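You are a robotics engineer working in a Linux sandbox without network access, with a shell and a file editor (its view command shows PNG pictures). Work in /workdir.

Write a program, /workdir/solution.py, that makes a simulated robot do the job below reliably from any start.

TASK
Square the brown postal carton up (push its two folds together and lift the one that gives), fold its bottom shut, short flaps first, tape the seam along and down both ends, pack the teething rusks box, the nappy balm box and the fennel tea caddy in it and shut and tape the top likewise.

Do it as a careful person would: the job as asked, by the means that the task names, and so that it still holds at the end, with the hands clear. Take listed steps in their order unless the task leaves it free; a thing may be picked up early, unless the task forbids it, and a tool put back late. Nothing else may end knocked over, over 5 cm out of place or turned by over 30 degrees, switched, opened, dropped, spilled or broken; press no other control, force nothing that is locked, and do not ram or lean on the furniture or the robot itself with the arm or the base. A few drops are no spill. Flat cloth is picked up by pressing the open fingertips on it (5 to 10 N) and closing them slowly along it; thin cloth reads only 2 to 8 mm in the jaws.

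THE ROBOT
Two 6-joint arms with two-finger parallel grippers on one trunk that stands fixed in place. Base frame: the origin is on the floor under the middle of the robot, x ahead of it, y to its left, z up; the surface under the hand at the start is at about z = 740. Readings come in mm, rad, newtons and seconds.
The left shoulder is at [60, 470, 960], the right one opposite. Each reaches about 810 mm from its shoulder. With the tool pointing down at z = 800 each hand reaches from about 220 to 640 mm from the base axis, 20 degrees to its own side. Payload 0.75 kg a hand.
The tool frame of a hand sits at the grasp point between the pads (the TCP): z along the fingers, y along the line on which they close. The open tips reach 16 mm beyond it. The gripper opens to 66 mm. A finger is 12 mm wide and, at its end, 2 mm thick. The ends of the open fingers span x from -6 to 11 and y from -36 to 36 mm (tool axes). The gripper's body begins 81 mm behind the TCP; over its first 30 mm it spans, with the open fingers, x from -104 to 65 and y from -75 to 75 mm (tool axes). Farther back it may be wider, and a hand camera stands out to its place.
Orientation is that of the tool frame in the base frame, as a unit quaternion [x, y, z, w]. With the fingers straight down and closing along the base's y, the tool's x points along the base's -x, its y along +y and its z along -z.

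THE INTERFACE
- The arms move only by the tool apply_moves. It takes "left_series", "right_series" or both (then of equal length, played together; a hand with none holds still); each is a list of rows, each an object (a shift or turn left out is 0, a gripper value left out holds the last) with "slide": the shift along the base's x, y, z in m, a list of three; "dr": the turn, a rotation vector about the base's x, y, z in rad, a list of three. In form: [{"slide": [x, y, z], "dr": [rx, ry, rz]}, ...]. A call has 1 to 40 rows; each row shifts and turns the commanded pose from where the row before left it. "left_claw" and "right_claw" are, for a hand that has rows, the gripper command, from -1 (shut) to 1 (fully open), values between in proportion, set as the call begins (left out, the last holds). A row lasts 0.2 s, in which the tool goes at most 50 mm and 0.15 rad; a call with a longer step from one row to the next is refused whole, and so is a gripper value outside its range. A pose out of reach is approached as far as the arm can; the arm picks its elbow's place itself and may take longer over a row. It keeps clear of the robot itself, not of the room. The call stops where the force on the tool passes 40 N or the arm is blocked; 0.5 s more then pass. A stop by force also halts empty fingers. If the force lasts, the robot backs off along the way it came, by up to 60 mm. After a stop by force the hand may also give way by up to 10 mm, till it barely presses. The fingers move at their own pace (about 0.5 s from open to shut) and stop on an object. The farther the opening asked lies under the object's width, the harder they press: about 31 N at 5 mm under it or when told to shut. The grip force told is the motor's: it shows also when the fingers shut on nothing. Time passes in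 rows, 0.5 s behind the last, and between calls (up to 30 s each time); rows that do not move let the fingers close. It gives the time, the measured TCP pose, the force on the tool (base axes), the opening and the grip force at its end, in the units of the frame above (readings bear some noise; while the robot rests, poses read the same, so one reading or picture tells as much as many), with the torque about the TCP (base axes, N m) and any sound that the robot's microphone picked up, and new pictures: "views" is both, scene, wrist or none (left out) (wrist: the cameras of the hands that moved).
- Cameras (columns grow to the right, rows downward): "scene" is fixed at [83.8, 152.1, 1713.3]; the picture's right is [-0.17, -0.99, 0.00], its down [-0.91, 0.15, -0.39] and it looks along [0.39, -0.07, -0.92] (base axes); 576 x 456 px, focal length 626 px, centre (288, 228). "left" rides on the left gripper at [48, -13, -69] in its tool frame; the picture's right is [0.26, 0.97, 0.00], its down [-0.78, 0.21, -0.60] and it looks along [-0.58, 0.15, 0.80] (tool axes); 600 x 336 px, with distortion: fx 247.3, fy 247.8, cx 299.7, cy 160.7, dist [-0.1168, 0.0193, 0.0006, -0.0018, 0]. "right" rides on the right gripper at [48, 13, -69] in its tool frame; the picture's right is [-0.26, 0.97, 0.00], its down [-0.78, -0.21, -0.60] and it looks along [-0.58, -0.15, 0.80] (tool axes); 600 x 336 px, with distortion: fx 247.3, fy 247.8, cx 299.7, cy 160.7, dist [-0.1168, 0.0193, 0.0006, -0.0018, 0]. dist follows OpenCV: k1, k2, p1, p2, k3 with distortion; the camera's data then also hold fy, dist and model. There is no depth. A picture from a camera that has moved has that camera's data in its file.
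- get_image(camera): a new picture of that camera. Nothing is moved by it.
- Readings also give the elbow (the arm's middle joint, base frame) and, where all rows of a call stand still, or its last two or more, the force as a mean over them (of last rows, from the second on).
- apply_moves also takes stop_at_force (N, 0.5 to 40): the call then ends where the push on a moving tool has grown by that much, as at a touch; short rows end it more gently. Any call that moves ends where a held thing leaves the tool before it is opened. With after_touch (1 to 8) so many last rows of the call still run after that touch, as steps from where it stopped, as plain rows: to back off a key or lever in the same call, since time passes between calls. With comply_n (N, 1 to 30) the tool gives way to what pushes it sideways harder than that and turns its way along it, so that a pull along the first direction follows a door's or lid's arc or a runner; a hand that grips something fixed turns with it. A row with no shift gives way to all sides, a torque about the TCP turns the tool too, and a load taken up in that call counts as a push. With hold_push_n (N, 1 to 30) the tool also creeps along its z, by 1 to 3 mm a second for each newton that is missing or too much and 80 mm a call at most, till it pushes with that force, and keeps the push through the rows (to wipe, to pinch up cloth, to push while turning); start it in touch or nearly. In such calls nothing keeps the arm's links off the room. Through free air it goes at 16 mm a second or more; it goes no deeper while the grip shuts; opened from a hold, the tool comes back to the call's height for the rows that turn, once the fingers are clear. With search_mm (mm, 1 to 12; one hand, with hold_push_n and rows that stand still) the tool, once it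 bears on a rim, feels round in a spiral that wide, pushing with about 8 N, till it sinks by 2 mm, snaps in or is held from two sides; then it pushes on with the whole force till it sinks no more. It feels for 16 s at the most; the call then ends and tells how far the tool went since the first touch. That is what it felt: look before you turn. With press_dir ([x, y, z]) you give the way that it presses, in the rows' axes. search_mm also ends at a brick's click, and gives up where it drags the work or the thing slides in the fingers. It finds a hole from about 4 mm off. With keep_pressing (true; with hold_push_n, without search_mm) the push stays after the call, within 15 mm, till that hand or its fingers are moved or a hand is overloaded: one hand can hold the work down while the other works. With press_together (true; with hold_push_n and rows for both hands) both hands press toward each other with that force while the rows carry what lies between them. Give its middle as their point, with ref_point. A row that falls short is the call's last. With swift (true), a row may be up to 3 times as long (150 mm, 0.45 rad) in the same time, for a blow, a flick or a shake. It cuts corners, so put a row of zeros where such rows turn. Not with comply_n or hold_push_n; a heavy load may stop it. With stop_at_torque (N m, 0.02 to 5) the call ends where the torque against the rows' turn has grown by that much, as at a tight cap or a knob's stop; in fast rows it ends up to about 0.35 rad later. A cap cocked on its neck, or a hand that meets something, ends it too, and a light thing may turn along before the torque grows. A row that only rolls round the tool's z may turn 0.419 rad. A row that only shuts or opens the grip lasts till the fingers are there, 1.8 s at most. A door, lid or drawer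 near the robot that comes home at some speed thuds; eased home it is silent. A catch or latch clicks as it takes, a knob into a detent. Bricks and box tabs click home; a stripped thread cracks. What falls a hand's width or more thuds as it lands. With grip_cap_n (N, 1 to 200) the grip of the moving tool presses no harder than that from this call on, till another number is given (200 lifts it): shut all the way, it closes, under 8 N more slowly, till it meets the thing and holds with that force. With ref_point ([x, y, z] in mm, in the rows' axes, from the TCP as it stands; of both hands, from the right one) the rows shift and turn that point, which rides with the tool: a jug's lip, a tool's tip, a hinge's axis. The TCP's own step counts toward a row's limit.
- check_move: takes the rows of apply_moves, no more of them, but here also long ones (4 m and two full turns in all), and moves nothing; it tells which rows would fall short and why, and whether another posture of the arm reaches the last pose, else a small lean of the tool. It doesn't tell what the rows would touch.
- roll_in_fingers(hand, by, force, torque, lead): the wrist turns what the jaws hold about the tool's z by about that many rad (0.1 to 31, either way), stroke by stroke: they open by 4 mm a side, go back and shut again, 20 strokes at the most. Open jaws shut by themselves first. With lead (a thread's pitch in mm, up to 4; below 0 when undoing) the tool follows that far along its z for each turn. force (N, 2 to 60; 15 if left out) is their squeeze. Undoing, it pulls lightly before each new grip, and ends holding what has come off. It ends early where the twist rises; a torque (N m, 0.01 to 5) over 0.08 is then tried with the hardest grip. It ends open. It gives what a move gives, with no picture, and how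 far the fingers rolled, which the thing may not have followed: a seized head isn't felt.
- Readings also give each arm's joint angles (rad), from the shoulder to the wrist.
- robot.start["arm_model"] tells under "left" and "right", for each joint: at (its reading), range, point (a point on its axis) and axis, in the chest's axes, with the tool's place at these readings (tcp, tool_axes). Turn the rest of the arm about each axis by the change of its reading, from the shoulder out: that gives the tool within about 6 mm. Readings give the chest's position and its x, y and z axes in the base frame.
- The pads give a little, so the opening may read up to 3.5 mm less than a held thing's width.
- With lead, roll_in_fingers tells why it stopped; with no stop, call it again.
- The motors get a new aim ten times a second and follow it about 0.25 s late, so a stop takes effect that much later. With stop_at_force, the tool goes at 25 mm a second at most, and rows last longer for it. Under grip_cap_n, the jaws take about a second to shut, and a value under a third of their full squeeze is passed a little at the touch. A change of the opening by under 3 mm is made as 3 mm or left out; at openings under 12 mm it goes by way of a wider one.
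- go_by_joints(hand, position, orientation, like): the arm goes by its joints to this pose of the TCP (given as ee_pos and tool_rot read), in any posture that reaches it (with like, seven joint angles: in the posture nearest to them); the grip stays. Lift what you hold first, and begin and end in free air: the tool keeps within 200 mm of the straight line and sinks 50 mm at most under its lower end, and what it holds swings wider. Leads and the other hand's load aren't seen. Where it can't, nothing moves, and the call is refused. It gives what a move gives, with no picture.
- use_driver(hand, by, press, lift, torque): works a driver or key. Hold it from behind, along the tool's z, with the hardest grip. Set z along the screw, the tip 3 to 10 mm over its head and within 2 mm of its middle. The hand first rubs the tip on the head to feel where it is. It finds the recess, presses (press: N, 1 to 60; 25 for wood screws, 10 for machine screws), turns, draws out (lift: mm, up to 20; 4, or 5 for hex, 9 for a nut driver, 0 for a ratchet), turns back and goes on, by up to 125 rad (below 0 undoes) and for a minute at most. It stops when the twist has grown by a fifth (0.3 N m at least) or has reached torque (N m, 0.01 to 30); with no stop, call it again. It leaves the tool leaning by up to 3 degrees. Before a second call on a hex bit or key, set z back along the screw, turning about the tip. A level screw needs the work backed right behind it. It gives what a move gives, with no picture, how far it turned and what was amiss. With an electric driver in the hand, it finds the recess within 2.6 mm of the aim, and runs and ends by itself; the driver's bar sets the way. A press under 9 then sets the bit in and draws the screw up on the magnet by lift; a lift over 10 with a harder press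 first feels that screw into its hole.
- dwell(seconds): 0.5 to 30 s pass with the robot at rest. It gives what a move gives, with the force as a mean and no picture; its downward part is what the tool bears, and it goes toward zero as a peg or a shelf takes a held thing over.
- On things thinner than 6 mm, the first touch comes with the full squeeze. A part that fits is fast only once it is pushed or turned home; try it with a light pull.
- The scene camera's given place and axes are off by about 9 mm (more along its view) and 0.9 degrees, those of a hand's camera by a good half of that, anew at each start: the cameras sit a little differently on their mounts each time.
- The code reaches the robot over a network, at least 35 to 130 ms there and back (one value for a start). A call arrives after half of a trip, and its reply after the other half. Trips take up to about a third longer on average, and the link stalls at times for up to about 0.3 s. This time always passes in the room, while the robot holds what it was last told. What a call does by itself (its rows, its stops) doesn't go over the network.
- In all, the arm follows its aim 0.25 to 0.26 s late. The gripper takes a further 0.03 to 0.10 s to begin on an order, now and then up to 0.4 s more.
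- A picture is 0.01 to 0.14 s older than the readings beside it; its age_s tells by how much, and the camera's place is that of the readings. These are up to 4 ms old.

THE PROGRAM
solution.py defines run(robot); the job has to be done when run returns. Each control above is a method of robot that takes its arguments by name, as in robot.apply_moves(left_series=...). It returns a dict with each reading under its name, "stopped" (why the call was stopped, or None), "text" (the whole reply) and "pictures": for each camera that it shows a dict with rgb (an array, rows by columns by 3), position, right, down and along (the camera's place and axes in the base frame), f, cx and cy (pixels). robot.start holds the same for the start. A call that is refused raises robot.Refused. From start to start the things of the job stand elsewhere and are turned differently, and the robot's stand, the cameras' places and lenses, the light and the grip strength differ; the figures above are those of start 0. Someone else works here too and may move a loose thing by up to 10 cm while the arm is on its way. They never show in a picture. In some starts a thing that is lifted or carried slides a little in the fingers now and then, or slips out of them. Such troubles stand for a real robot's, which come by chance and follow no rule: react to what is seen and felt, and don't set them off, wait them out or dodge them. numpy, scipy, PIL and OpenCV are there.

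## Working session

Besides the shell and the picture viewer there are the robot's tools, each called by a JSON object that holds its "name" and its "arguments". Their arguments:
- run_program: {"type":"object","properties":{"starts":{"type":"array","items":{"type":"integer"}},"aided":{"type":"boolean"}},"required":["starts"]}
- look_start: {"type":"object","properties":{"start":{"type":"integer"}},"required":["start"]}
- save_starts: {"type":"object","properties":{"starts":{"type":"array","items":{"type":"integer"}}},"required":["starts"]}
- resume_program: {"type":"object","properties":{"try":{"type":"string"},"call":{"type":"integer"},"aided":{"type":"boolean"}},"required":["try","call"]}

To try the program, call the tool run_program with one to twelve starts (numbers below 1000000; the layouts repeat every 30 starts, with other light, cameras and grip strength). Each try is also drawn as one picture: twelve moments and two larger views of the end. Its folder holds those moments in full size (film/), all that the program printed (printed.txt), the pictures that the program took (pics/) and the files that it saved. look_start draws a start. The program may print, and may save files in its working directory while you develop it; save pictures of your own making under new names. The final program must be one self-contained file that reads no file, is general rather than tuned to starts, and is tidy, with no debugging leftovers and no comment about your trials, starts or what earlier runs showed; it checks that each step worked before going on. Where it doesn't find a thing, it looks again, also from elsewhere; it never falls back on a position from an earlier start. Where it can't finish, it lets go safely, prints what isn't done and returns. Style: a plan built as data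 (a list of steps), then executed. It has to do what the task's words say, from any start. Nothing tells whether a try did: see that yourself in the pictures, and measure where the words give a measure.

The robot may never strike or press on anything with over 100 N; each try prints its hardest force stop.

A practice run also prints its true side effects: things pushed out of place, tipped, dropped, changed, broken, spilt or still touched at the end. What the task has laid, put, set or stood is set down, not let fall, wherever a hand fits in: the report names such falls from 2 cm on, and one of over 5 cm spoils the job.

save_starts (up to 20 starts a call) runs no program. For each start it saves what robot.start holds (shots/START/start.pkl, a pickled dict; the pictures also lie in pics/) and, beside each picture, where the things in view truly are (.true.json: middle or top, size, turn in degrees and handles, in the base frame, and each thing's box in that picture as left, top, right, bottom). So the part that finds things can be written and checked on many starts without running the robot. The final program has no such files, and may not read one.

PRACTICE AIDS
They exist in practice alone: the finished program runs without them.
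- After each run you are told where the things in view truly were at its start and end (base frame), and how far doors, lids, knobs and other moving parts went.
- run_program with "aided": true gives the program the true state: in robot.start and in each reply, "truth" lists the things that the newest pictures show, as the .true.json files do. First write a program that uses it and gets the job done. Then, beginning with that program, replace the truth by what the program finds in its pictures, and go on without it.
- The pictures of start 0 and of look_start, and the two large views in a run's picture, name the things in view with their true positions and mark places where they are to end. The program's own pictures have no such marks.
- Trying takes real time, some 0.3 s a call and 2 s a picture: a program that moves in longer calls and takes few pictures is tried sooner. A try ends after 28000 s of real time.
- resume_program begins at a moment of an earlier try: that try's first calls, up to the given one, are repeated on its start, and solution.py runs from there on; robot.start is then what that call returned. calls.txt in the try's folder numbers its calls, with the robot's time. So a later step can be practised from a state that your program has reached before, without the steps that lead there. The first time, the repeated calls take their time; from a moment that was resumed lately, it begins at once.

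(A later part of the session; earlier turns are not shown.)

```bash
cd /workdir && cat dev/f/e_eyes.py dev/f/i_plan.py
```

```text
# ---------------------------------------------------------------- looking

# What the robot learns about itself from its pictures, with how far each number may be off at first: the scene
# camera's error, and for each hand its joints' offsets and its camera's error in the tool's axes.
SCENE = slice(0, 6)
JOINTS = {"left": slice(6, 12), "right": slice(18, 24)}
MOUNT = {"left": slice(12, 18), "right": slice(24, 30)}
FIRST_DOUBT = np.r_[0.8, 0.8, 0.8, 9, 9, 15, [0.6, 0.5, 0.5, 1.5, 1.5, 1.5, 0.4, 0.4, 0.4, 1, 1, 1] * 2]
# How far a camera may be off beyond that in any one picture.
SCENE_DOUBT, HAND_DOUBT = np.repeat([0.03, 0.4], 3), np.repeat([0.25, 0.8], 3)

Model = namedtuple("Model", "parts guess sigma handicap", defaults=[0])


class Eyes:
    """The three cameras, and what is known of how they and the arms truly sit."""

    def __init__(self, robot, arms):
        self.robot, self.arms = robot, arms
        self.whites = {}
        self.errors, self.cov = np.zeros(30), np.diag(FIRST_DOUBT ** 2)

    def picture(self, camera):
        return self.robot.get_image(camera=camera)["pictures"][camera]

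    def calibrate(self):
        """From over the table: each hand camera's mount by its open fingers, and each camera's tint by the table."""
        self.whites["scene"] = View(self.picture("scene")).white
        for name, hand in self.arms.hands.items():
            view = View(self.picture(name))
            self.whites[name] = view.white
            view.into(inverted(hand.reading), ZERO)
            view.blind = place(fingers(hand.opening, 31, 60, 2, "robot"), *BASE[:2])
            tips = place(fingers(hand.opening, 0, 35), *BASE[:2])
            self.errors[MOUNT[name]] = fit({0: view}, lambda x: tips, np.zeros(6), np.diag([0.1] * 3 + [36] * 3)).x

    def view(self, camera):
        """A new picture. Its `links` tell how its camera's error hangs on the robot's errors."""
        view = View(self.picture(camera), self.whites[camera])
        view.blind = [part for name, hand in self.arms.hands.items() if name != camera for part in arm_parts(hand)]
        view.links = np.zeros((6, 30))
        if camera in HANDS:
            hand = self.arms.hands[camera]
            view.into(inverted(hand.reading), ZERO)
            view.correct(self.errors[MOUNT[camera]])
            view.into(hand.pose, hand.pose.position)
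            view.blind += place(fingers(hand.opening, -1, 80, 1.5, "robot"), *hand.pose[:2])
            jacobian = forward(camera, hand.joints).jacobian
            view.links[:, JOINTS[camera]] = np.r_[jacobian[3:], np.radians(1000 * jacobian[:3])]
            view.links[:, MOUNT[camera]] = np.kron(np.eye(2), hand.pose.axes)
            view.doubt = HAND_DOUBT
        else:
            view.correct(self.errors[SCENE])
            view.links[:, SCENE] = np.eye(6)
            view.doubt = SCENE_DOUBT
        return view

    def locate(self, views, models, finalists=1):
        """Fits the models to the first view and the best few to all views, and learns from where the cameras turn out
        to be with the best one. Gives that model's index and parameters, which the cameras' errors follow, or None."""
        count = len(models[0].guess)
        places = {count + 6 * k: view for k, view in enumerate(views)}
        links = np.vstack([np.zeros((count, 30))] + [view.links for view in views])
        guesses = [np.r_[model.guess, np.zeros(6 * len(views))] for model in models]
        covs = [links @ self.cov @ links.T + np.diag(np.hstack([model.sigma] + [view.doubt for view in views]) ** 2)
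                for model in models]
        fits = [fit({count: views[0]}, model.parts, *prior) for model, *prior in zip(models, guesses, covs)]

        def merit(index):
            return fits[index].score - models[index].handicap

        best = sorted(range(len(models)), key=merit)[-finalists:]
        for index in best if views[1:] else ():
            found = fits[index]
            for k in list(places)[1:]:
                found = fit({k: places[k]}, models[index].parts, found.x, found.cov)
            fits[index] = fit(places, models[index].parts, guesses[index], covs[index], found.x)
        index = max(best, key=merit)
        found, guess, cov = fits[index], guesses[index], covs[index]
        if np.sort(found.found)[len(views) // 2] < 0.5:
            return None
        gain = self.cov @ links.T @ np.linalg.pinv(cov)
        self.errors = self.errors + gain @ (found.x - guess)
        self.cov = mix(self.cov - gain @ (cov - found.cov) @ gain.T, np.diag(FIRST_DOUBT ** 2), 0.004)
        for name, hand in self.arms.hands.items():
            hand.correct(np.radians(self.errors[JOINTS[name]]))
        return index, found.x

    def carton(self, expected, cameras):
        """The carton, taken to be about as in one of the expected states, or shifted from there."""
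        def model(carton):
            flat, lying = carton.opening < 6, carton.stance == "lying"
            return Model(lambda x: Carton(carton.stance, *x[:8]).parts(), carton[1:],
                         [15, 15, 4, 0.5 if flat else 6 if lying else 2] + [0 if lying else 8] * 4,
                         0 if carton == expected[0] else 2 if carton in expected else 5)

        views = [self.view(camera) for camera in ("scene", *cameras)]
        guesses = [*expected, *(search(views[0], carton, "kraft", 160, range(-35, 36, 7)) for carton in expected)]
        found = self.locate(views, [model(carton) for carton in guesses], len(expected))
        check(found, "the carton isn't to be seen as expected")
        return Carton(guesses[found[0]].stance, *found[1][:8])

    def thing(self, camera, thing, reach):
        """A thing that is about where it is given, or up to `reach` from there; None if it isn't seen."""
        view = self.view(camera)
        turns = np.array_split(range(-thing.period // 2, thing.period // 2 + 1, 10), 1 + thing.period // 180)
        guesses = [thing, *(search(view, thing, thing.colour, reach, some) for some in turns)]
        found = self.locate([view], [Model(lambda x: Thing(*thing[:-3], *x[:3]).parts(), guess[-3:],
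                                           [8, 8, 6 if thing.period else 0]) for guess in guesses])
        if found:
            x, y, yaw = found[1][:3]
            return thing._replace(x=x, y=y, yaw=thing.yaw + wrap(yaw - thing.yaw, thing.period or 360))

    def held_gun(self, carton, slip):
        """The gun in the right hand, the carton under it, and the gun's `slip`: its turn and shift in the fingers."""
        hand = self.arms.right.pose

        def gun(x):
            axes = from_rotvec(np.radians(x[9:12])) @ hand.axes @ GUN_GRIP.axes.T @ from_rotvec(np.radians(x[3:6]))
            return Pose(hand.position + x[12:15] + axes @ (x[6:9] - GUN_GRIP.position), axes)

        def shut(x):
            return Carton(carton.stance, *x[:3], carton.opening, 89.5, 89.5, 92, 92)

        def parts(x):
            return place(GUN.solids, *gun(x)[:2]) + shut(x).parts()

        models = [Model(parts, np.r_[carton[1:4], slip + [0, 0, turn, 0, 0, 0]], [3, 3, 1, 1, 1, 4, 3, 0.7, 2])
                  for turn in range(-18, 19, 6)]
        models.append(Model(parts, np.r_[carton[1:4], slip], [3, 3, 1, 2, 6, 6, 10, 1, 8], 4))
        found = self.locate([self.view(camera) for camera in ("right", "scene", "left")], models)
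        check(found, "the tape gun isn't to be seen in the hand")
        return gun(found[1]), shut(found[1]), found[1][3:9]

    def colour_at(self, camera, colour, *groups):
        """For each group of points: how like the colour the picture is at those that it shows."""
        view, likes = self.view(camera), []
        for points in groups:
            depth = np.linalg.norm(points - view.eye, axis=1)
            pixels = view.project(points)
            seen = view.inside(pixels) & (cast(view.blind, view.eye, (points - view.eye) / depth[:, None])[0] > depth)
            likes.append(np.where(seen, view.read(view.likeness(colour), pixels), np.nan))
        return likes
# ---------------------------------------------------------------- the plan

# `back` is how many of the steps before it are done over when a step is tried again, and `place` is where both hands
# reach the standing carton for it.
Step = namedtuple("Step", "what action arguments back place", defaults=[(), 0, None])
ATTEMPTS = 4

PLAN = [
    Step("find the carton", survey),
    Step("draw the flat carton into reach", drag_into_reach),
    Step("square the carton up", square_up, back=1),
    Step("stand it bottom up", stand_up, back=1),
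    Step("spread the long bottom flaps", spread_long_flaps, place=INVERTED_PLACE),
    Step("fold the short bottom flaps", fold_bottom_short_flaps, place=INVERTED_PLACE),
    Step("turn the seam toward the gun", slide, BOTTOM_TAPING_PLACE),
    Step("fold the long bottom flaps", fold_bottom_long_flaps, place=BOTTOM_TAPING_PLACE),
    Step("hold the bottom shut", hold_shut, back=1),
    Step("tape the bottom", tape_seam, back=2),
    Step("tip the carton over", tip_over),
    Step("set it on its bottom", set_upright),
    Step("pack the teething rusks box", pack, (RUSKS, 70, 46, (22, -12, 0), 0, ((-20, -13), (-44, -13))),
         place=PACKING_PLACE),
    Step("pack the nappy balm box", pack, (BALM, 34, 40, (16, -12, -15), 90, ((45, -12), (-17, -12))),
         place=PACKING_PLACE),
    Step("pack the fennel tea caddy", pack, (CADDY, 72, 53, (22, 10, 0), 0, ((-12, 45), (-12, 45))),
         place=PACKING_PLACE),
    Step("turn the carton for its short flaps", slide, SHUTTING_PLACE),
    Step("fold the short top flaps", fold_top_short_flaps, place=SHUTTING_PLACE),
    Step("turn the seam toward the gun", slide, TOP_TAPING_PLACE),
    Step("fold the long top flaps", fold_top_long_flaps, place=TOP_TAPING_PLACE),
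    Step("hold the top shut", hold_shut, back=1),
    Step("tape the top", tape_seam, back=2),
    Step("take the hands away", Job.stand_clear),
]


def succeeds(job, steps):
    """Carries out the steps. After a mishap it frees the hands and looks how things stand."""
    try:
        for step in steps:
            if step.place and max(job.carton.left, job.carton.right) < 25:
                slide(job, *step.place, slack=3)
            step.action(job, *step.arguments)
            job.might_be = []
        return True
    except job.mishaps as mishap:
        print(f"Trying to {step.what}: {mishap}.")
    for remedy in (job.put_back, job.let_go, job.take_stock):
        try:
            remedy()
        except job.mishaps as mishap:
            print(f"After that: {mishap}.")
    return False


def run(robot):
    job = Job(robot)
    for index, step in enumerate(PLAN):
        for job.attempt in range(ATTEMPTS):
            if succeeds(job, PLAN[index - (step.back if job.attempt else 0):index + 1]):
                break
        else:
            print("Not done:", "; ".join(step.what for step in PLAN[index:]))
            return
    print("The carton is packed and taped.")
```

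```bash
cd /workdir && cat dev/f/h_things.py
```

```text
# ---------------------------------------------------------------- picking things up

def find(job, name, thing):
    """Looks for a thing with a hand's camera, from one place after another; None if it is nowhere to be seen."""
    side = HANDS[name]
    job.arms.grip(**{name: OPEN})
    for x, y, z in ((290, 340, 1000), (380, 380, 1030), (250, 440, 1030), (350, 220, 1080)):
        job.arms.swing(**{name: Pose(vec(x, side * y, z), DOWN)})
        seen = job.eyes.thing(name, thing._replace(x=x + 140, y=side * y), 220)
        if seen:
            return seen
    return None


def close_in(job, name, thing, grasp, opening):
    """Finds a thing and lowers the open fingers round it, looking again on the way; gives the thing as it lies."""
    arms, backward = job.arms, grasp.axes[:, 0] * vec(1, 1, 0)
    for _ in range(3):
        seen = find(job, name, thing)
        check(seen, f"the {thing.name} isn't to be seen")
        thing = seen
        for move, above, back in ((arms.swing, 130, 45), (arms.fly, 55, 25)):
            move(thing.site(), **{name: moved(grasp, above * Z + back * backward)})
            seen = job.eyes.thing(name, thing, 25)
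            if not seen or np.hypot(seen.x - thing.x, seen.y - thing.y) > 25:
                arms.fly(thing.site(), **{name: moved(grasp, 150 * Z)})
                break
            thing = seen
        else:
            arms.grip(**{name: opening})
            arms.fly(thing.site(), 15, **{name: moved(grasp, 42 * Z)})
            arms.go(thing.site(), 8, **{name: grasp})
            return thing
    raise Trouble(f"the {thing.name} doesn't stay put")


# ---------------------------------------------------------------- packing

FLOOR = 747.0


def pack(job, good, height, width, grasp, turn, spots):
    """Carries one of the goods into the carton, lowers it at the first of `spots` and shoves it on to the second.
    `grasp` is how deep the fingers take it, how far they lean and how far they are off its middle."""
    arms, (depth, lean, off) = job.arms, grasp
    grasp = tip_at(vec(off, 0, height - depth), rot(Y, lean) @ axes_zx(-Z, -X))
    if good.name in job.brought and not find(job, "left", good):
        return
    good = close_in(job, "left", good, grasp, width + 18)
    arms.grip(15, left=0)

    def set_down(frame):
        arms.go(frame, 4, left=[moved(grasp, 6 * Z), moved(grasp, -2 * Z)])
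        arms.grip(left=width + 12)
        job.carried = None

    def put_back():
        here, over = arms.left.goal, within(good.site(), moved(grasp, 200 * Z))
        arms.fly(speed=15, left=[here._replace(position=at_height(here.position, over.position[2])), over])
        check_grip()
        arms.fly(good.site(), 15, left=moved(grasp, 20 * Z))
        set_down(good.site())

    def check_grip():
        check(abs(arms.left.opening - width) < 6, f"the {good.name} isn't in the fingers")

    def inside(spot, above=0):
        frame = within(job.carton.site(), Pose(vec(*spot, 0), rot(Z, turn - 90)))
        return frame._replace(position=at_height(frame.position, FLOOR + above))

    check_grip()
    arms.go(good.site(), 8, left=moved(grasp, 30 * Z))
    job.carried = Carried("left", put_back)
    lifted, over = moved(good.site(), 156 * Z), inside(spots[0], 198)
    passing = Pose(over.position + 200 * Y, slerp(lifted.axes, over.axes, 0.6))
    arms.fly(speed=25, left=[within(frame, grasp) for frame in (lifted, passing)])
    job.look()
    job.brought.add(good.name)
    arms.fly(inside(spots[0], 198), 25, left=grasp)
    check_grip()
    arms.fly(inside(spots[0], 50), 15, left=grasp)
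    arms.go(inside(spots[0]), 6, rest=2, left=grasp)
    slid = max(0, arms.left.miss()[2] - 2)
    check(slid < depth, f"the {good.name} doesn't go down")
    grasp = moved(grasp, slid * Z)
    arms.go(speed=6, left=[within(frame, grasp) for frame in (inside(spots[0], 8), inside(spots[1], 6))])
    check(np.linalg.norm(arms.left.miss()) < 9 and job.stays(), f"the {good.name} doesn't get to its spot")
    check_grip()
    set_down(inside(spots[1]))
    way_out = inside(spots[1], 30), inside(mix(vec(*spots[1]), vec(*spots[0]), 0.4), 70), inside(spots[1], 160)
    arms.fly(speed=15, left=[within(frame, grasp) for frame in way_out])
    top = points_in(inside(spots[1]), [(x, y, height) for x in range(-14, 15, 4) for y in range(-14, 15, 4)])
    card = job.eyes.colour_at("left", "kraft", top)[0]
    arms.fly(moved(inside(spots[1], 183), 200 * Y), left=grasp)
    check((card < 0.7).sum() >= (card > 0.7).sum() / 3, f"the {good.name} isn't to be seen in the carton")


# ---------------------------------------------------------------- taping

ROLLER, ROLLER_RADIUS, GUN_WEIGHT, GUN_CENTRE = vec(142.5, -51.5, 0), 12.0, 3.5, vec(20, 0, 0)


def gun_load(weight):
    return Load(weight, *[GUN_GRIP.axes.T @ (point - GUN_GRIP.position) for point in (GUN_CENTRE, ROLLER)])


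def nose_down(pitch):
    return rot(Y, pitch) @ rot(X, 90)


def raising(gun, slip):
    """The grip's path that rears the lying gun up on its nose, so that its weight never twists it in the fingers."""
    lying, grip = gun.site(), moved(GUN_GRIP, max(0, -slip[5] - 4) * Z)
    roller, reared = lying.position + lying.axes @ ROLLER, rot(Z, min(5, gun.yaw)) @ nose_down(66)
    path = []
    for t in np.linspace(0, 1, 13):
        axes = slerp(lying.axes, reared, t)
        flat = axes[2, 2]
        height = TABLE + 29 * flat + ROLLER_RADIUS * np.sqrt(max(0, 1 - flat ** 2)) + 150 * max(0, 0.6 - flat)
        nose = at_height(roller - 110 * t * lying.axes[:, 0], height)
        path.append(within(Pose(nose - axes @ ROLLER, axes), grip))
    return path


def check_handle(job):
    check(14 < job.arms.right.opening < 32, "the tape gun's handle isn't in the fingers")


def take_gun(job):
    arms = job.arms
    gun = close_in(job, "right", GUN, GUN_GRIP, 53)
    job.gun_place, job.gun_slip = job.gun_place or gun, np.zeros(6)
    arms.grip(right=0)
    check_handle(job)
    job.carried = Carried("right", lambda: lay_gun_down(job))
    arms.go(speed=12, turn=0.06, right=raising(gun, job.gun_slip)[1:])
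    check_handle(job)
    arms.right.load = gun_load(GUN_WEIGHT)


def lay_gun_down(job):
    arms, path = job.arms, raising(job.gun_place, job.gun_slip)[::-1]
    job.carried = Carried("right", lambda: lay_gun_down(job))
    arms.go(speed=20, right=[moved(path[0], 60 * Z), path[0]])
    arms.right.load = gun_load(2)
    arms.go(speed=10, turn=0.06, rest=2, right=path[1:])
    arms.right.load, job.carried = Load(), None
    arms.grip(right=53)
    arms.fly(speed=20, right=moved(path[-1], 130 * Z))


class Taping:
    """Leads the gun's roller over the carton. A waypoint is the roller's place along the seam and above the flaps, the
    gun's pitch, and the push along the seam and upward. After each move a look tells where the roller truly is."""

    def __init__(self, job):
        self.job, self.arms = job, job.arms
        self.shift, self.twist = np.zeros((2, 3))
        self.roller, self.last, self.sounds = None, None, ""
        job.carried = Carried("right", self.break_off)

    def site(self):
        return moved(self.job.carton.site(), 5.25 * Z)

    def pose(self, along, above, pitch, push=(0, 0), aside=0):
        axes, force = from_rotvec(self.twist) @ nose_down(pitch), vec(push[0], 0, push[1])
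        moment = np.cross(axes @ (ROLLER - GUN_GRIP.position), force)
        moment += np.cross(axes @ (GUN_CENTRE - GUN_GRIP.position), 2 * Z)
        give = rot(Z, moment @ axes[:, 2] / 110)
        position = vec(along, aside, above) + self.shift + axes @ (GUN_GRIP.position - ROLLER)
        return Pose(position, axes @ give @ GUN_GRIP.axes, force)

    def go(self, *waypoints, speed=4, free=(0, 0)):
        """`free` tells whether nothing holds the roller along the seam, and up and down, so that a miss that way can
        be made up for. Gives whether tape was heard to run."""
        self.last = waypoints[-1]
        self.arms.go(self.site(), speed, rest=2, right=[self.pose(*waypoint) for waypoint in waypoints])
        heard = self.arms.heard
        self.sounds += heard
        check_handle(self.job)
        gun, self.job.carton, self.job.gun_slip = self.job.eyes.held_gun(self.job.carton, self.job.gun_slip)
        gun = within(inverted(self.site()), gun)
        self.roller = gun.position + gun.axes @ ROLLER
        along, above, pitch, *rest = waypoints[-1]
        wanted = vec(along, rest[1] if len(rest) > 1 else 0, above)
        self.shift -= vec(0.8 * free[0], 0.6, 0.8 * free[1]) * (self.roller - wanted)
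        self.twist += 0.4 * vec(1, all(free), 1) * to_rotvec(nose_down(pitch) @ gun.axes.T)
        return "rip" in heard

    def far_end(self):
        self.go((160, 50, 56, (0, 0), -120), speed=25, free=(1, 1))
        self.go((160, 40, 56), speed=20, free=(1, 1))
        self.go((158, 10, 56), (158, -44, 58), speed=8, free=(1, 1))
        self.go((150, -46, 58), speed=8, free=(1, 1))
        pitch, force = 77, 3
        self.go((140, -46, 60, (-1, 0)), (135, -46, pitch, (-force, 0)))
        while "rip" not in self.sounds:
            pitch, force = pitch + 1, force + 1
            check(force < 9, "the tape doesn't take on the far end")
            self.go((135, -46, pitch, (-force, 0)))
        push = (-max(force + 0.8, 5.5), 0)
        self.go((135, -46, pitch, push), (135, -28, pitch, push))
        self.go((135, -6, pitch - 2, push))

    def top(self):
        push = (-1.5, -8)
        self.go((135, -6, 72), (139, 6, 66), (132, 20, 66))
        self.go((108, 20, 66), free=(1, 1))
        self.go((104, 12, 66), (102, 11, 66, push))
        self.go((78, 11, 66, push))
        hold_aside(self.job)
        along = 78
        while self.roller[0] > -109:
            along -= min(30, self.roller[0] + 114)
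            check(along > -150, "the roller doesn't get along the seam")
            self.go((along, 11, 66, push))
        return along

    def near_end(self, along):
        self.go((along, 11, 66), (self.roller[0] - 8, 19, 58), (-132, 18, 40), (-143, 8, 28), free=(1, 1))
        above, force = -11, 6
        self.go((-142, above, 28), free=(1, 1))
        if abs(self.roller[2] - above) > 3:
            self.go((-142, above, 28), free=(1, 1))
        while not self.go((-135, above, 28), (-135, above, 28, (force, 0))):
            force += 1.5
            check(force < 12, "the tape doesn't take on the near end")
        check(self.roller[2] < 0, "the roller slipped off the near end")
        while self.roller[2] > -41:
            above -= min(14, self.roller[2] + 45)
            check(above > -65, "the roller doesn't get down the near end")
            self.go((-135, above, 28, (force + 1, -1)))
        check("snap" not in self.sounds, "the tape parted on the way")
        self.go((-135, above, 28), (-150, above, 30), (-157, 6, 38))
        self.go((-165, 60, 45), speed=8)
        self.go((-100, 85, 60, (0, 0), -200), speed=20)
        check("snap" in self.sounds, "the tape wasn't cut")

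    def break_off(self):
        """Takes the gun off the carton from wherever it is, which cuts the tape, and lays it down."""
        along, above, pitch = self.last[:3]
        along, above = (160 * np.sign(along), above) if abs(along) > LONG else (along, max(above, 20))
        way = (along, above, pitch), (along, 80, mix(pitch, 60, 0.6)), (along, 85, 60, (0, 0), -200)
        self.arms.go(speed=8, right=[in_reach("right", within(self.site(), self.pose(*each)), 200) for each in way])
        lay_gun_down(self.job)


BESIDE_SEAM = rot(X, -40) @ axes_zx(-Z, -Y)


def hold_aside(job):
    """Once the tape holds the far end, the left hand moves out of the gun's way and presses the left flap."""
    arms, site = job.arms, job.carton.site()
    arms.go(site, 5, rest=0, left=tip_at(vec(-70, 0, 9), HOLDING))
    arms.fly(site, 20, left=[tip_at(vec(-82, 3, 24), HOLDING), tip_at(vec(-90, 110, 50), HOLDING),
                             tip_at(vec(-20, 110, 50), BESIDE_SEAM), tip_at(vec(-10, 62, 25), BESIDE_SEAM)])
    arms.go(site, 4, rest=2, left=[tip_at(vec(-10, 56, 9), BESIDE_SEAM, -force * Z) for force in (0, 15)])


def tape_seam(job):
    arms, site = job.arms, job.carton.site()
    take_gun(job)
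    taping = Taping(job)
    taping.far_end()
    taping.near_end(taping.top())
    arms.go(site, 5, rest=0, left=tip_at(vec(-10, 56, 9), BESIDE_SEAM))
    arms.fly(site, 20, left=[tip_at(vec(-10, out, above), BESIDE_SEAM) for out, above in ((62, 40), (170, 120))])
    lay_gun_down(job)
    check_tape(job)


def check_tape(job):
    """All along the seam the tape must show, more orange than the card on either side."""
    site = job.look().site()
    lines = [points_in(site, [(along, aside, 5) for along in range(-110, 111, 10)]) for aside in (-50, -12, 12, 50)]
    right, *tape, left = job.eyes.colour_at("scene", "orange", *lines)
    bare = np.minimum(*tape) < np.fmin(left, right) + 0.15
    check(bare.sum() < 4, "the tape doesn't cover the seam")
```

```bash
cd /workdir && cat dev/f/a_base.py dev/f/b_arm.py dev/f/d_models.py; cat dev/B; cat dev/ed.py
```

```text
"""Square up a postal carton, fold and tape its bottom, pack the three goods, and fold and tape its top.

Lengths are in mm, forces in N, and angles in degrees unless they belong to joints or rotation vectors.
The job is the list PLAN at the end of the file; every step looks, acts and checks what it did.
"""
import re
from collections import namedtuple
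from contextlib import suppress

import cv2
import numpy as np
from scipy.spatial.transform import Rotation

TABLE = 740.0
X, Y, Z = np.eye(3)
ZERO = np.zeros(3)
DOWN = np.diag([-1.0, 1.0, -1.0])
HANDS = {"left": 1, "right": -1}


class Trouble(Exception):
    """A step didn't come out as it should."""


def check(condition, complaint):
    if not condition:
        raise Trouble(complaint)


# ---------------------------------------------------------------- geometry

def vec(*values):
    return np.array(values, float)


def unit(v):
    return np.asarray(v, float) / np.linalg.norm(v)


def sind(angle):
    return np.sin(np.radians(angle))


def cosd(angle):
    return np.cos(np.radians(angle))


def wrap(angle, period=360):
    return (angle + period / 2) % period - period / 2


def ramp(value, low, high):
    return np.clip((value - low) / (high - low), 0, 1)


def mix(one, other, t):
    return one + (other - one) * t


def from_rotvec(v):
    return cv2.Rodrigues(np.asarray(v, float))[0]


def to_rotvec(R):
    return Rotation.from_matrix(R).as_rotvec()


def rot(axis, angle):
    return from_rotvec(unit(axis) * np.radians(angle))


def slerp(R0, R1, t):
    return from_rotvec(to_rotvec(R1 @ R0.T) * t) @ R0


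def axes_zy(z, y):
    """The axes whose z is given and whose y is nearest to the given one."""
    x = unit(np.cross(y, z))
    return np.column_stack([x, np.cross(unit(z), x), unit(z)])


def axes_zx(z, x):
    """The axes whose z is given and whose x is nearest to the given one."""
    return axes_zy(z, np.cross(z, x))


def heading(direction):
    return np.degrees(np.arctan2(direction[1], direction[0]))


def at_height(point, z):
    return vec(point[0], point[1], z)


# ---------------------------------------------------------------- moving the arms

TO_ELBOW, FOREARM, TO_TCP, TO_TIP, REACH = vec(59.55, 0, 300), 300.0, 199.7, 16.0, 600.0
STIFFNESS = vec(80, 220, 180, 25, 40, 15)
PLAY = np.radians([0.13, 0.25, 0.23, 0.2, 0.15, 0.17])
PLAY_PER_GIVE = vec(0, 0.5, 0.3, 0, 0, 0.2)
OPEN = 66.0

Arm = namedtuple("Arm", "position axes jacobian elbow wrist")
Pose = namedtuple("Pose", "position axes force", defaults=[ZERO])
Load = namedtuple("Load", "weight centre contact", defaults=[0, ZERO, ZERO])
BASE = Pose(ZERO, np.eye(3))


def tip_at(point, axes, force=ZERO):
    """The pose that has the fingertips at this point, pushing with this force."""
    return Pose(point - TO_TIP * axes[:, 2], axes, force)


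def moved(pose, shift):
    return pose._replace(position=pose.position + shift)


def between(one, other, t):
    return Pose(mix(one.position, other.position, t), slerp(one.axes, other.axes, t), mix(one.force, other.force, t))


def listed(path):
    return path if isinstance(path, list) else [path]


def within(frame, poses):
    """A pose, or a list of poses, that is given in a frame, in the base's axes."""
    if isinstance(poses, list):
        return [within(frame, pose) for pose in poses]
    return Pose(frame.position + frame.axes @ poses.position, frame.axes @ poses.axes, frame.axes @ poses.force)


def points_in(frame, points):
    return frame.position + np.asarray(points) @ frame.axes.T


def inverted(frame):
    return Pose(-frame.axes.T @ frame.position, frame.axes.T)


def both(pose, *waypoints):
    """A path for each hand: pose(side, *waypoint), where side is 1 on the left and -1 on the right."""
    return {hand: [pose(side, *waypoint) for waypoint in waypoints or [()]] for hand, side in HANDS.items()}


def shoulder(hand):
    return vec(60, 470 * HANDS[hand], 960)


def forward(hand, q):
    """Where an arm's parts are at these joint angles."""
    side, base = -HANDS[hand], shoulder(hand)
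    waist = from_rotvec(side * q[0] * Z)
    elbow = base + waist @ from_rotvec(q[1] * Y) @ TO_ELBOW
    forearm = waist @ from_rotvec((q[1] + q[2]) * Y)
    wrist = elbow + FOREARM * forearm[:, 2]
    rolled = forearm @ from_rotvec(side * q[3] * Z)
    axes = rolled @ from_rotvec(q[4] * Y) @ from_rotvec(side * q[5] * Z)
    position = wrist + TO_TCP * axes[:, 2]
    hinges = vec(side * Z, waist[:, 1], waist[:, 1], side * forearm[:, 2], rolled[:, 1], side * axes[:, 2])
    levers = position - vec(base, base, elbow, wrist, wrist, wrist)
    return Arm(position, axes, np.c_[np.cross(hinges, levers) / 1000, hinges].T, elbow, wrist)


def inverse(hand, pose, near=None):
    """The joint angles for a pose of the tool: those nearest to `near`, or those with the wrist unwound."""
    side, upper = -HANDS[hand], np.linalg.norm(TO_ELBOW)
    to_wrist = pose.position - TO_TCP * pose.axes[:, 2] - shoulder(hand)
    cosine = (to_wrist @ to_wrist - upper ** 2 - FOREARM ** 2) / (2 * upper * FOREARM)
    if cosine > 1.02:
        raise Trouble(f"the {hand} hand can't reach {pose.position.round()}")
    bend, crook = np.arccos(min(cosine, 1)), np.arctan2(TO_ELBOW[0], TO_ELBOW[2])
    waist = np.arctan2(to_wrist[1], to_wrist[0])
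    lean = np.arctan2(np.hypot(*to_wrist[:2]), to_wrist[2])
    lean -= np.arctan2(FOREARM * np.sin(bend), upper + FOREARM * np.cos(bend))
    M = (from_rotvec(waist * Z) @ from_rotvec((lean + bend) * Y)).T @ pose.axes
    q = vec(side * waist, lean - crook, bend + crook, side * np.arctan2(M[1, 2], M[0, 2]),
            np.arccos(np.clip(M[2, 2], -1, 1)), side * np.arctan2(M[2, 1], -M[2, 0]))
    if near is None:
        return q
    postures = [q, q * vec(1, 1, 1, 1, -1, 1) + vec(0, 0, 0, np.pi, 0, np.pi)]
    postures = [near + wrap(posture - near, 2 * np.pi) for posture in postures]
    return min(postures, key=lambda posture: np.abs(posture - near).sum())


def in_reach(hand, pose, leeway=25):
    """The pose, drawn toward the shoulder by up to `leeway` where the arm is too short for it."""
    to_wrist = pose.position - TO_TCP * pose.axes[:, 2] - shoulder(hand)
    return moved(pose, -np.clip(np.linalg.norm(to_wrist) - REACH, 0, leeway) * unit(to_wrist))


def sag(arm, hand):
    """How far the soft joints give under the arm's own weight."""
    def lever(point, pivot, joint):
        return np.cross(point - pivot, Z) @ arm.jacobian[3:, joint] / 1000

    return np.radians([0, lever(1.1 * arm.elbow + 1.2 * arm.wrist + 0.5 * arm.position, 2.8 * shoulder(hand), 1),
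                       lever(0.4 * arm.wrist + 1.2 * arm.position, 1.6 * arm.elbow, 2),
                       2.2 * lever(arm.position, arm.wrist, 3), 1.2 * lever(arm.position, arm.wrist, 4), 0])


def strain(arm, force, point):
    """How far the joints must be driven on for a point of the tool to exert this force."""
    return arm.jacobian.T @ np.r_[force, np.cross(arm.axes @ point, force) / 1000] / STIFFNESS


class Hand:
    """One arm. `reading` is where its tool is read to be, `pose` where it is given the joints' `offsets`, and `goal`
    where it should be. `aim` is what the motors are told, which lies beyond the goal by as much as the joints give
    under weight, friction and the wanted push."""

    def __init__(self, name, readings):
        self.name = name
        self.offsets, self.slack = np.zeros((2, 6))
        self.read(readings)
        self.load, self.holds = Load(), False
        self.goal = self.pose
        self.aim = self.aims([self.goal])[0]

    def read(self, readings):
        self.reading = Pose(vec(*readings[f"{self.name}_ee_pos"]),
                            Rotation.from_quat(readings[f"{self.name}_tool_rot"]).as_matrix())
        self.angles = np.delete(readings[f"{self.name}_joint angles"], 2)
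        self.force = vec(*readings[f"{self.name}_force"])
        self.opening = readings[f"{self.name}_grip_width"]
        self.correct(self.offsets)

    def correct(self, offsets):
        self.offsets, self.joints = offsets, self.angles + offsets
        told, true = forward(self.name, self.angles), forward(self.name, self.joints)
        self.pose = Pose(self.reading.position + true.position - told.position,
                         true.axes @ told.axes.T @ self.reading.axes)
        self.tip = self.pose.position + TO_TIP * self.pose.axes[:, 2]

    def aims(self, poses):
        q, driven, aims = self.joints, None, []
        for pose in [self.goal] + poses:
            q = inverse(self.name, pose, q)
            arm = forward(self.name, q)
            push = strain(arm, pose.force, self.load.contact)
            if driven is not None:
                self.slack = np.clip(self.slack + np.degrees(q + push - driven) / 0.15, -1, 1)
                give = push + sag(arm, self.name) + strain(arm, self.load.weight * Z, self.load.centre)
                give += (PLAY + PLAY_PER_GIVE * abs(give)) * self.slack
                aims.append(Pose(*forward(self.name, q + give - self.offsets)[:2]))
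            driven = q + push
        return aims

    def row(self, aim):
        slide, turn = aim.position - self.aim.position, to_rotvec(aim.axes @ self.aim.axes.T)
        slide = np.round(slide * 49 / max(49, np.linalg.norm(slide)), 1)
        turn = np.round(turn * 0.147 / max(0.147, np.linalg.norm(turn)), 3)
        self.aim = Pose(self.aim.position + slide, from_rotvec(turn) @ self.aim.axes)
        return {"slide": np.round(slide / 1000, 4).tolist(), "dr": turn.tolist()}

    def miss(self):
        return self.pose.position - self.goal.position

    def trim(self, gain=0.7, along=None):
        """Has the next move make up for the miss of the last one, which must not be due to a touch."""
        miss = self.miss()
        if along is None:
            turn = from_rotvec(gain * to_rotvec(self.pose.axes @ self.goal.axes.T))
            self.aim = Pose(self.aim.position + gain * miss, turn @ self.aim.axes)
        else:
            self.aim = moved(self.aim, gain * (miss @ along) * along)


class Arms:
    """Both arms. Paths are given as left=... and right=..., each a pose or a list of poses in the given frame."""

    def __init__(self, robot):
        self.robot = robot
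        self.hands = {name: Hand(name, robot.start) for name in HANDS}
        self.left, self.right = self.hands.values()
        self.heard = ""

    def note(self, reply):
        for hand in self.hands.values():
            hand.read(reply)
        self.heard += str(reply.get("heard") or "")
        return reply

    def go(self, frame=BASE, speed=30, turn=0.11, rest=1, options=None, **paths):
        """Follows the paths together, at most `speed` mm and `turn` rad a row, and rests for some rows."""
        paths = {name: within(frame, listed(path)) for name, path in paths.items()}
        poses = {name: [self.hands[name].goal] for name in paths}
        for k in range(max(map(len, paths.values()))):
            legs = {name: (poses[name][-1], path[min(k, len(path) - 1)]) for name, path in paths.items()}
            count = max(max(np.linalg.norm(b.position - a.position) / speed,
                            np.linalg.norm(b.force - a.force) / min(3, 0.4 * speed),
                            np.linalg.norm(to_rotvec(b.axes @ a.axes.T)) / turn, 1) for a, b in legs.values())
            for name, leg in legs.items():
                poses[name] += [between(*leg, t) for t in np.linspace(0, 1, 1 + int(np.ceil(count)))[1:]]
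        aims = {name: self.hands[name].aims(row[1:] + row[-1:] * rest) for name, row in poses.items()}
        for name, row in poses.items():
            self.hands[name].goal = row[-1]
        self.heard = ""
        self.play(aims, options or {})

    def play(self, aims, options):
        """Sends the rows. A stop slackens both arms; after a harmless one they take up their way again. A load at
        arm's length can read as a push, and open fingers that shift on the card as a thing let go."""
        stops = 0
        while any(aims.values()):
            rows = {f"{name}_series": [self.hands[name].row(aim) for aim in row[:40]] for name, row in aims.items()}
            why = self.note(self.robot.apply_moves(**rows, **options))["stopped"]
            if not why:
                aims = {name: row[40:] for name, row in aims.items()}
                continue
            stops += 1
            reached = int((re.findall(r"row (\d+)", why) or [1])[0])
            left_over = max(1, len(next(iter(aims.values()))) - reached + 1)
            for name, hand in self.hands.items():
                row = aims.get(name, [hand.aim] * left_over)[-left_over:]
                aims[name] = [between(hand.reading, row[0], t) for t in np.linspace(0, 1, 6)[1:]] + row
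                hand.aim = hand.reading
            if "left the tool" in why:
                allowed = 0 if self.left.holds or self.right.holds else 3
            else:
                allowed = 1 if self.right.load.weight else 0
            if stops > allowed:
                for hand in self.hands.values():
                    hand.goal = hand.pose
                raise Trouble(why)

    def fly(self, frame=BASE, speed=30, **paths):
        """Follows paths that end in free air."""
        paths = {name: [in_reach(name, pose) for pose in within(frame, listed(path))] for name, path in paths.items()}
        self.go(speed=speed, **paths)
        for name in paths:
            self.hands[name].trim()

    def swing(self, frame=BASE, **paths):
        """Goes through free air to the paths' ends by turning each joint evenly."""
        ends = {name: (inverse(name, self.hands[name].goal, self.hands[name].joints),
                       inverse(name, in_reach(name, within(frame, listed(path)[-1])))) for name, path in paths.items()}
        shares = np.linspace(0, 1, 2 + int(max(np.abs(b - a).max() for a, b in ends.values()) / 0.2))[1:]
        self.fly(**{name: [Pose(*forward(name, mix(*end, t))[:2]) for t in shares] for name, end in ends.items()})

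    def grip(self, force=200, **openings):
        """Sets the fingers' opening; 0 shuts them, with at most this force."""
        options = {f"{name}_claw": min(1.0, 2 * opening / OPEN - 1) for name, opening in openings.items()}
        hands = {name: self.hands[name] for name in openings}
        for hand in hands.values():
            hand.holds = False
        self.go(rest=3 if force == 200 else 7, options={**options, "grip_cap_n": force},
                **{name: hand.goal for name, hand in hands.items()})
        for name, hand in hands.items():
            hand.holds = openings[name] == 0 and hand.opening > 0.3

    def touch(self, frame, **paths):
        """Lowers the hands in small steps until they stop following; gives how far above the paths' ends that was."""
        poses = {name: within(frame, listed(path)[-1]) for name, path in paths.items()}
        step, height, heights = 2.5, 7.0, {}
        self.go(speed=5, **{name: moved(pose, height * Z) for name, pose in poses.items()})
        free = {name: (self.hands[name].miss()[2], self.hands[name].force[2]) for name in poses}
        while len(heights) < len(poses):
            height -= step
            if height < -18:
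                raise Trouble("the fingers met nothing")
            before = {name: self.hands[name].pose.position[2] for name in poses if name not in heights}
            self.go(speed=4, **{name: moved(poses[name], height * Z) for name in before})
            for name, was in before.items():
                hand, (miss, force) = self.hands[name], free[name]
                z = hand.pose.position[2]
                if hand.force[2] - force > 12 or (was - z < 0.2 * step and hand.miss()[2] - miss > 3):
                    heights[name] = z - poses[name].position[2]
        return heights

    def wait(self, seconds):
        self.note(self.robot.dwell(seconds=seconds))


# ---------------------------------------------------------------- what the things look like

def fingers(opening, first, last, margin=0.0, colour="dark"):
    """Both fingers in the tool's axes, from `first` to `last` mm behind their tips."""
    def section(side, back):
        inner, outer = opening / 2 - 0.15 + 0.06 * back, opening / 2 + 1.25 + 0.4 * back
        return rectangle((-1.4 - 0.28 * back - margin, 8.5 + 0.217 * back + margin),
                         (side * (inner - margin), side * (outer + margin)))
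    return [Solid(section(side, last), 16 - last, 16 - first, colour, section(side, first)) for side in (1, -1)]


# Half the carton's length and width between the middles of its walls, half its walls' heights, and its flaps' length.
LONG, WIDE, LONG_WALL, SHORT_WALL, FLAP = 121.75, 86.75, 50.5, 47.0, 86.0
LONG_PANELS = (block((-120, 120), (-LONG_WALL, LONG_WALL), (0, 3.5), "kraft"),
               block((-119, 119), (0, FLAP), (-1.75, 1.75), "kraft"), LONG_WALL)
SHORT_PANELS = (block((-85, 85), (-SHORT_WALL, SHORT_WALL), (0, 3.5), "kraft"),
                block((-82, 82), (0, FLAP), (-1.75, 1.75), "kraft"), SHORT_WALL)


# For each way that the carton rests: the height of its middle (lying: of its lower wall), its axes, and the angles of
# the flaps at the end that isn't being worked on.
STANCES = {
    "lying": (3.8, np.eye(3), (0, 0, 0, 0)),
    "inverted": (136.5, rot(X, 90), (0, 0, 0, 0)),
    "on end": (123.5, rot(Y, -90) @ rot(X, 90), (90, 90, 92, 92)),
    "upright": (52.25, rot(X, 90), (90, 90, 92, 92)),
}


class Carton(namedtuple("Carton", "stance x y yaw opening left right near far", defaults=[89, 0, 0, 0, 0])):
    """`opening` is the angle between the walls (2 flat, 90 square). The last four are the angles by which the long
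    (left, right) and the short (near, far) flaps of the end that is being worked on are folded in."""

    def frame(self):
        """At the middle: x along a long wall, y along the folds, z across."""
        height, tilt, _ = STANCES[self.stance]
        axes = rot(Z, self.yaw) @ tilt
        rise = 85 * axes @ vec(cosd(self.opening), 0, sind(self.opening)) if self.stance == "lying" else 0
        return Pose(vec(self.x, self.y, TABLE + height) + rise, axes)

    def site(self):
        """The frame to work in. Lying: on the table under the lower wall. Standing: x along the seam, y to its left,
        z up from the hinges of the upper short flaps."""
        if self.stance == "lying":
            return Pose(vec(self.x, self.y, TABLE), rot(Z, self.yaw))
        return within(self.frame(), Pose(SHORT_WALL * Y, rot(X, -90)))

    def is_near(self, x, y, yaw, distance, angle):
        return np.hypot(self.x - x, self.y - y) < distance and abs(wrap(self.yaw - yaw)) < angle

    def parts(self):
        middle, axes, _ = self.frame()
        slant = vec(cosd(self.opening), 0, sind(self.opening))
        across = np.cross(Y, slant)
        walls = ((LONG_PANELS, -85 * slant, -Z), (LONG_PANELS, 85 * slant, Z),
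                 (SHORT_PANELS, -120 * X, -across), (SHORT_PANELS, 120 * X, across))
        parts = []
        for ((wall, flap, height), centre, out), *angles in zip(walls, STANCES[self.stance][2], self[-4:]):
            parts.append(Part(middle + axes @ centre, axes @ axes_zy(out, Y), wall))
            for end, angle in zip((-Y, Y), angles):
                turned = axes_zy(out * cosd(angle) + end * sind(angle), end * cosd(angle) - out * sind(angle))
                parts.append(Part(middle + axes @ (centre + 1.75 * out + height * end), axes @ turned, flap))
        return parts


class Thing(namedtuple("Thing", "name solids colour level period x y yaw", defaults=[0, 0, 0])):
    """Something to pick up. It is found by `colour`, has its origin at the height `level`, and looks the same
    again after a turn by `period` (0: by any angle)."""

    def site(self):
        return Pose(vec(self.x, self.y, self.level), rot(Z, self.yaw))

    def parts(self):
        return place(self.solids, *self.site()[:2])


RUSKS = Thing("teething rusks box", [block((-52.5, 52.5), (-23, 23), (0, 69.5)),
                                     block((-52.5, 52.5), (-23, 23), (69.5, 70), "yellow")],
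              "yellow", 744, 180, yaw=-90)
BALM = Thing("nappy balm box", [block((-55, 55), (-20, 20), (0, 32), "blue"),
                                block((-55, 55), (-20, -8), (32, 34), "blue"),
                                block((-55, 55), (-8, 20), (32, 34))], "blue", 744, 180, yaw=-90)
CADDY = Thing("fennel tea caddy", [drum(0, 0, 26.5, (0, 66), "green"),
                                   drum(0, 0, 26.5, (66, 72))], "green", 744, 0, yaw=-90)

# The tape gun's axes: x from the handle to the nose, y from the roller's side to the roll's, z along the roll.
GUN = Thing("tape gun", [bar((-153.5, -24.3), (-28.2, -7.6), (-16.5, 16.5), 5, "red"),
                         drum(34, 9.4, 53, (-23.9, 24.3), "orange"), drum(34, 9.4, 36.5, (-24.2, 24.6), "red"),
                         drum(141.5, -51, 11.8, (-25, 23.2), "dark"),
                         Solid([(-32, -31), (65, -39), (70, 25), (-32, 25)], -28.5, -26, ""),
                         Solid([(65, -39), (146, -56), (151, -42), (70, 25)], -28.5, -26, "")], "red", 769, 360)
GUN_GRIP = Pose(vec(-44, -17.5, 2), rot(Y, -12) @ DOWN)

HAND_BODY = [block((-38, 26), (-80, 80), (-112, -76), "robot"), block((-40, 32), (-42, 42), (-235, -105), "robot"),
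             block((20, 74), (-30, 30), (-104, -66), "robot"), block((-110, -35), (-28, 28), (-165, -82), "robot")]
ARM_LINK = block((-45, 45), (-45, 45), (-40, 340), "robot")


def arm_parts(hand):
    """Rough, generous shapes of an arm: what lies behind them can't be seen."""
    arm = forward(hand.name, hand.joints)
    parts = place(HAND_BODY + fingers(hand.opening, -2, 92, 4, "robot"), arm.position, arm.axes)
    for first, last in ((shoulder(hand.name), arm.elbow), (arm.elbow, arm.wrist)):
        parts.append(Part(first, axes_zy(last - first, np.cross(Z, last - first)), ARM_LINK))
    return parts


#!/usr/bin/env python3
# B [truth=ctg] [until=N] [halt=1] [dump=0] [from=RUNDIR:STEP[:k]] | B final : build solution.py
import sys, glob, pickle, py_compile
src = ''.join(open(f).read().rstrip() + '\n\n\n' for f in sorted(glob.glob('/workdir/dev/f/*.py'))).rstrip() + '\n'
if sys.argv[1:] != ['final']:
    C = dict(truth='')
    for a in sys.argv[1:]:
        k, v = a.split('='); C[k] = int(v) if v.isdigit() else v
    if 'fault' in C:   # fault=31@2:23,3:10/32@...
        def home(n):
            R = pickle.loads(pickle.load(open(sorted(glob.glob('/workdir/runs/*_start%s/steps.pkl' % n))[-1], 'rb'))[2])['readings']; return list(R['left_ee_pos']) + list(R['right_ee_pos'])
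        C['fault'] = [(home(k.split('@')[0]), dict(tuple(map(int, f.split(':'))) for f in k.split('@')[1].split(','))) for k in C['fault'].split('/')]
    if 'from' in C:
        d, step, *k = C.pop('from').split(':'); L = []
        with open(glob.glob('/workdir/runs/%s*' % d)[0] + '/steps.pkl', 'rb') as f:
            while True:
                try: L.append(pickle.load(f))
                except EOFError: break
        C['call'], C['first'], C['state'] = [l for l in L if l[1] == int(step)][int(k[0]) if k else 0]; print('resume', glob.glob('/workdir/runs/%s*' % d)[0], 'call', C['call'])
    src += '\nCFG = %r\n' % C + open('/workdir/dev/ov.py').read()
open('/workdir/solution.py', 'w').write(src); py_compile.compile('/workdir/solution.py', doraise=True)
def edit(p, *pairs):
    p='/workdir/dev/f/'+p if '/' not in p else p; s=open(p).read()
    for a,b in zip(pairs[::2],pairs[1::2]):
        if isinstance(a,tuple):
            i=s.index(a[0]); j=s.index(a[1],i) if a[1] else len(s); s=s[:i]+b+s[j:]
        else:
            assert s.count(a)==1,(p,a,s.count(a)); s=s.replace(a,b)
    open(p,'w').write(s)
```

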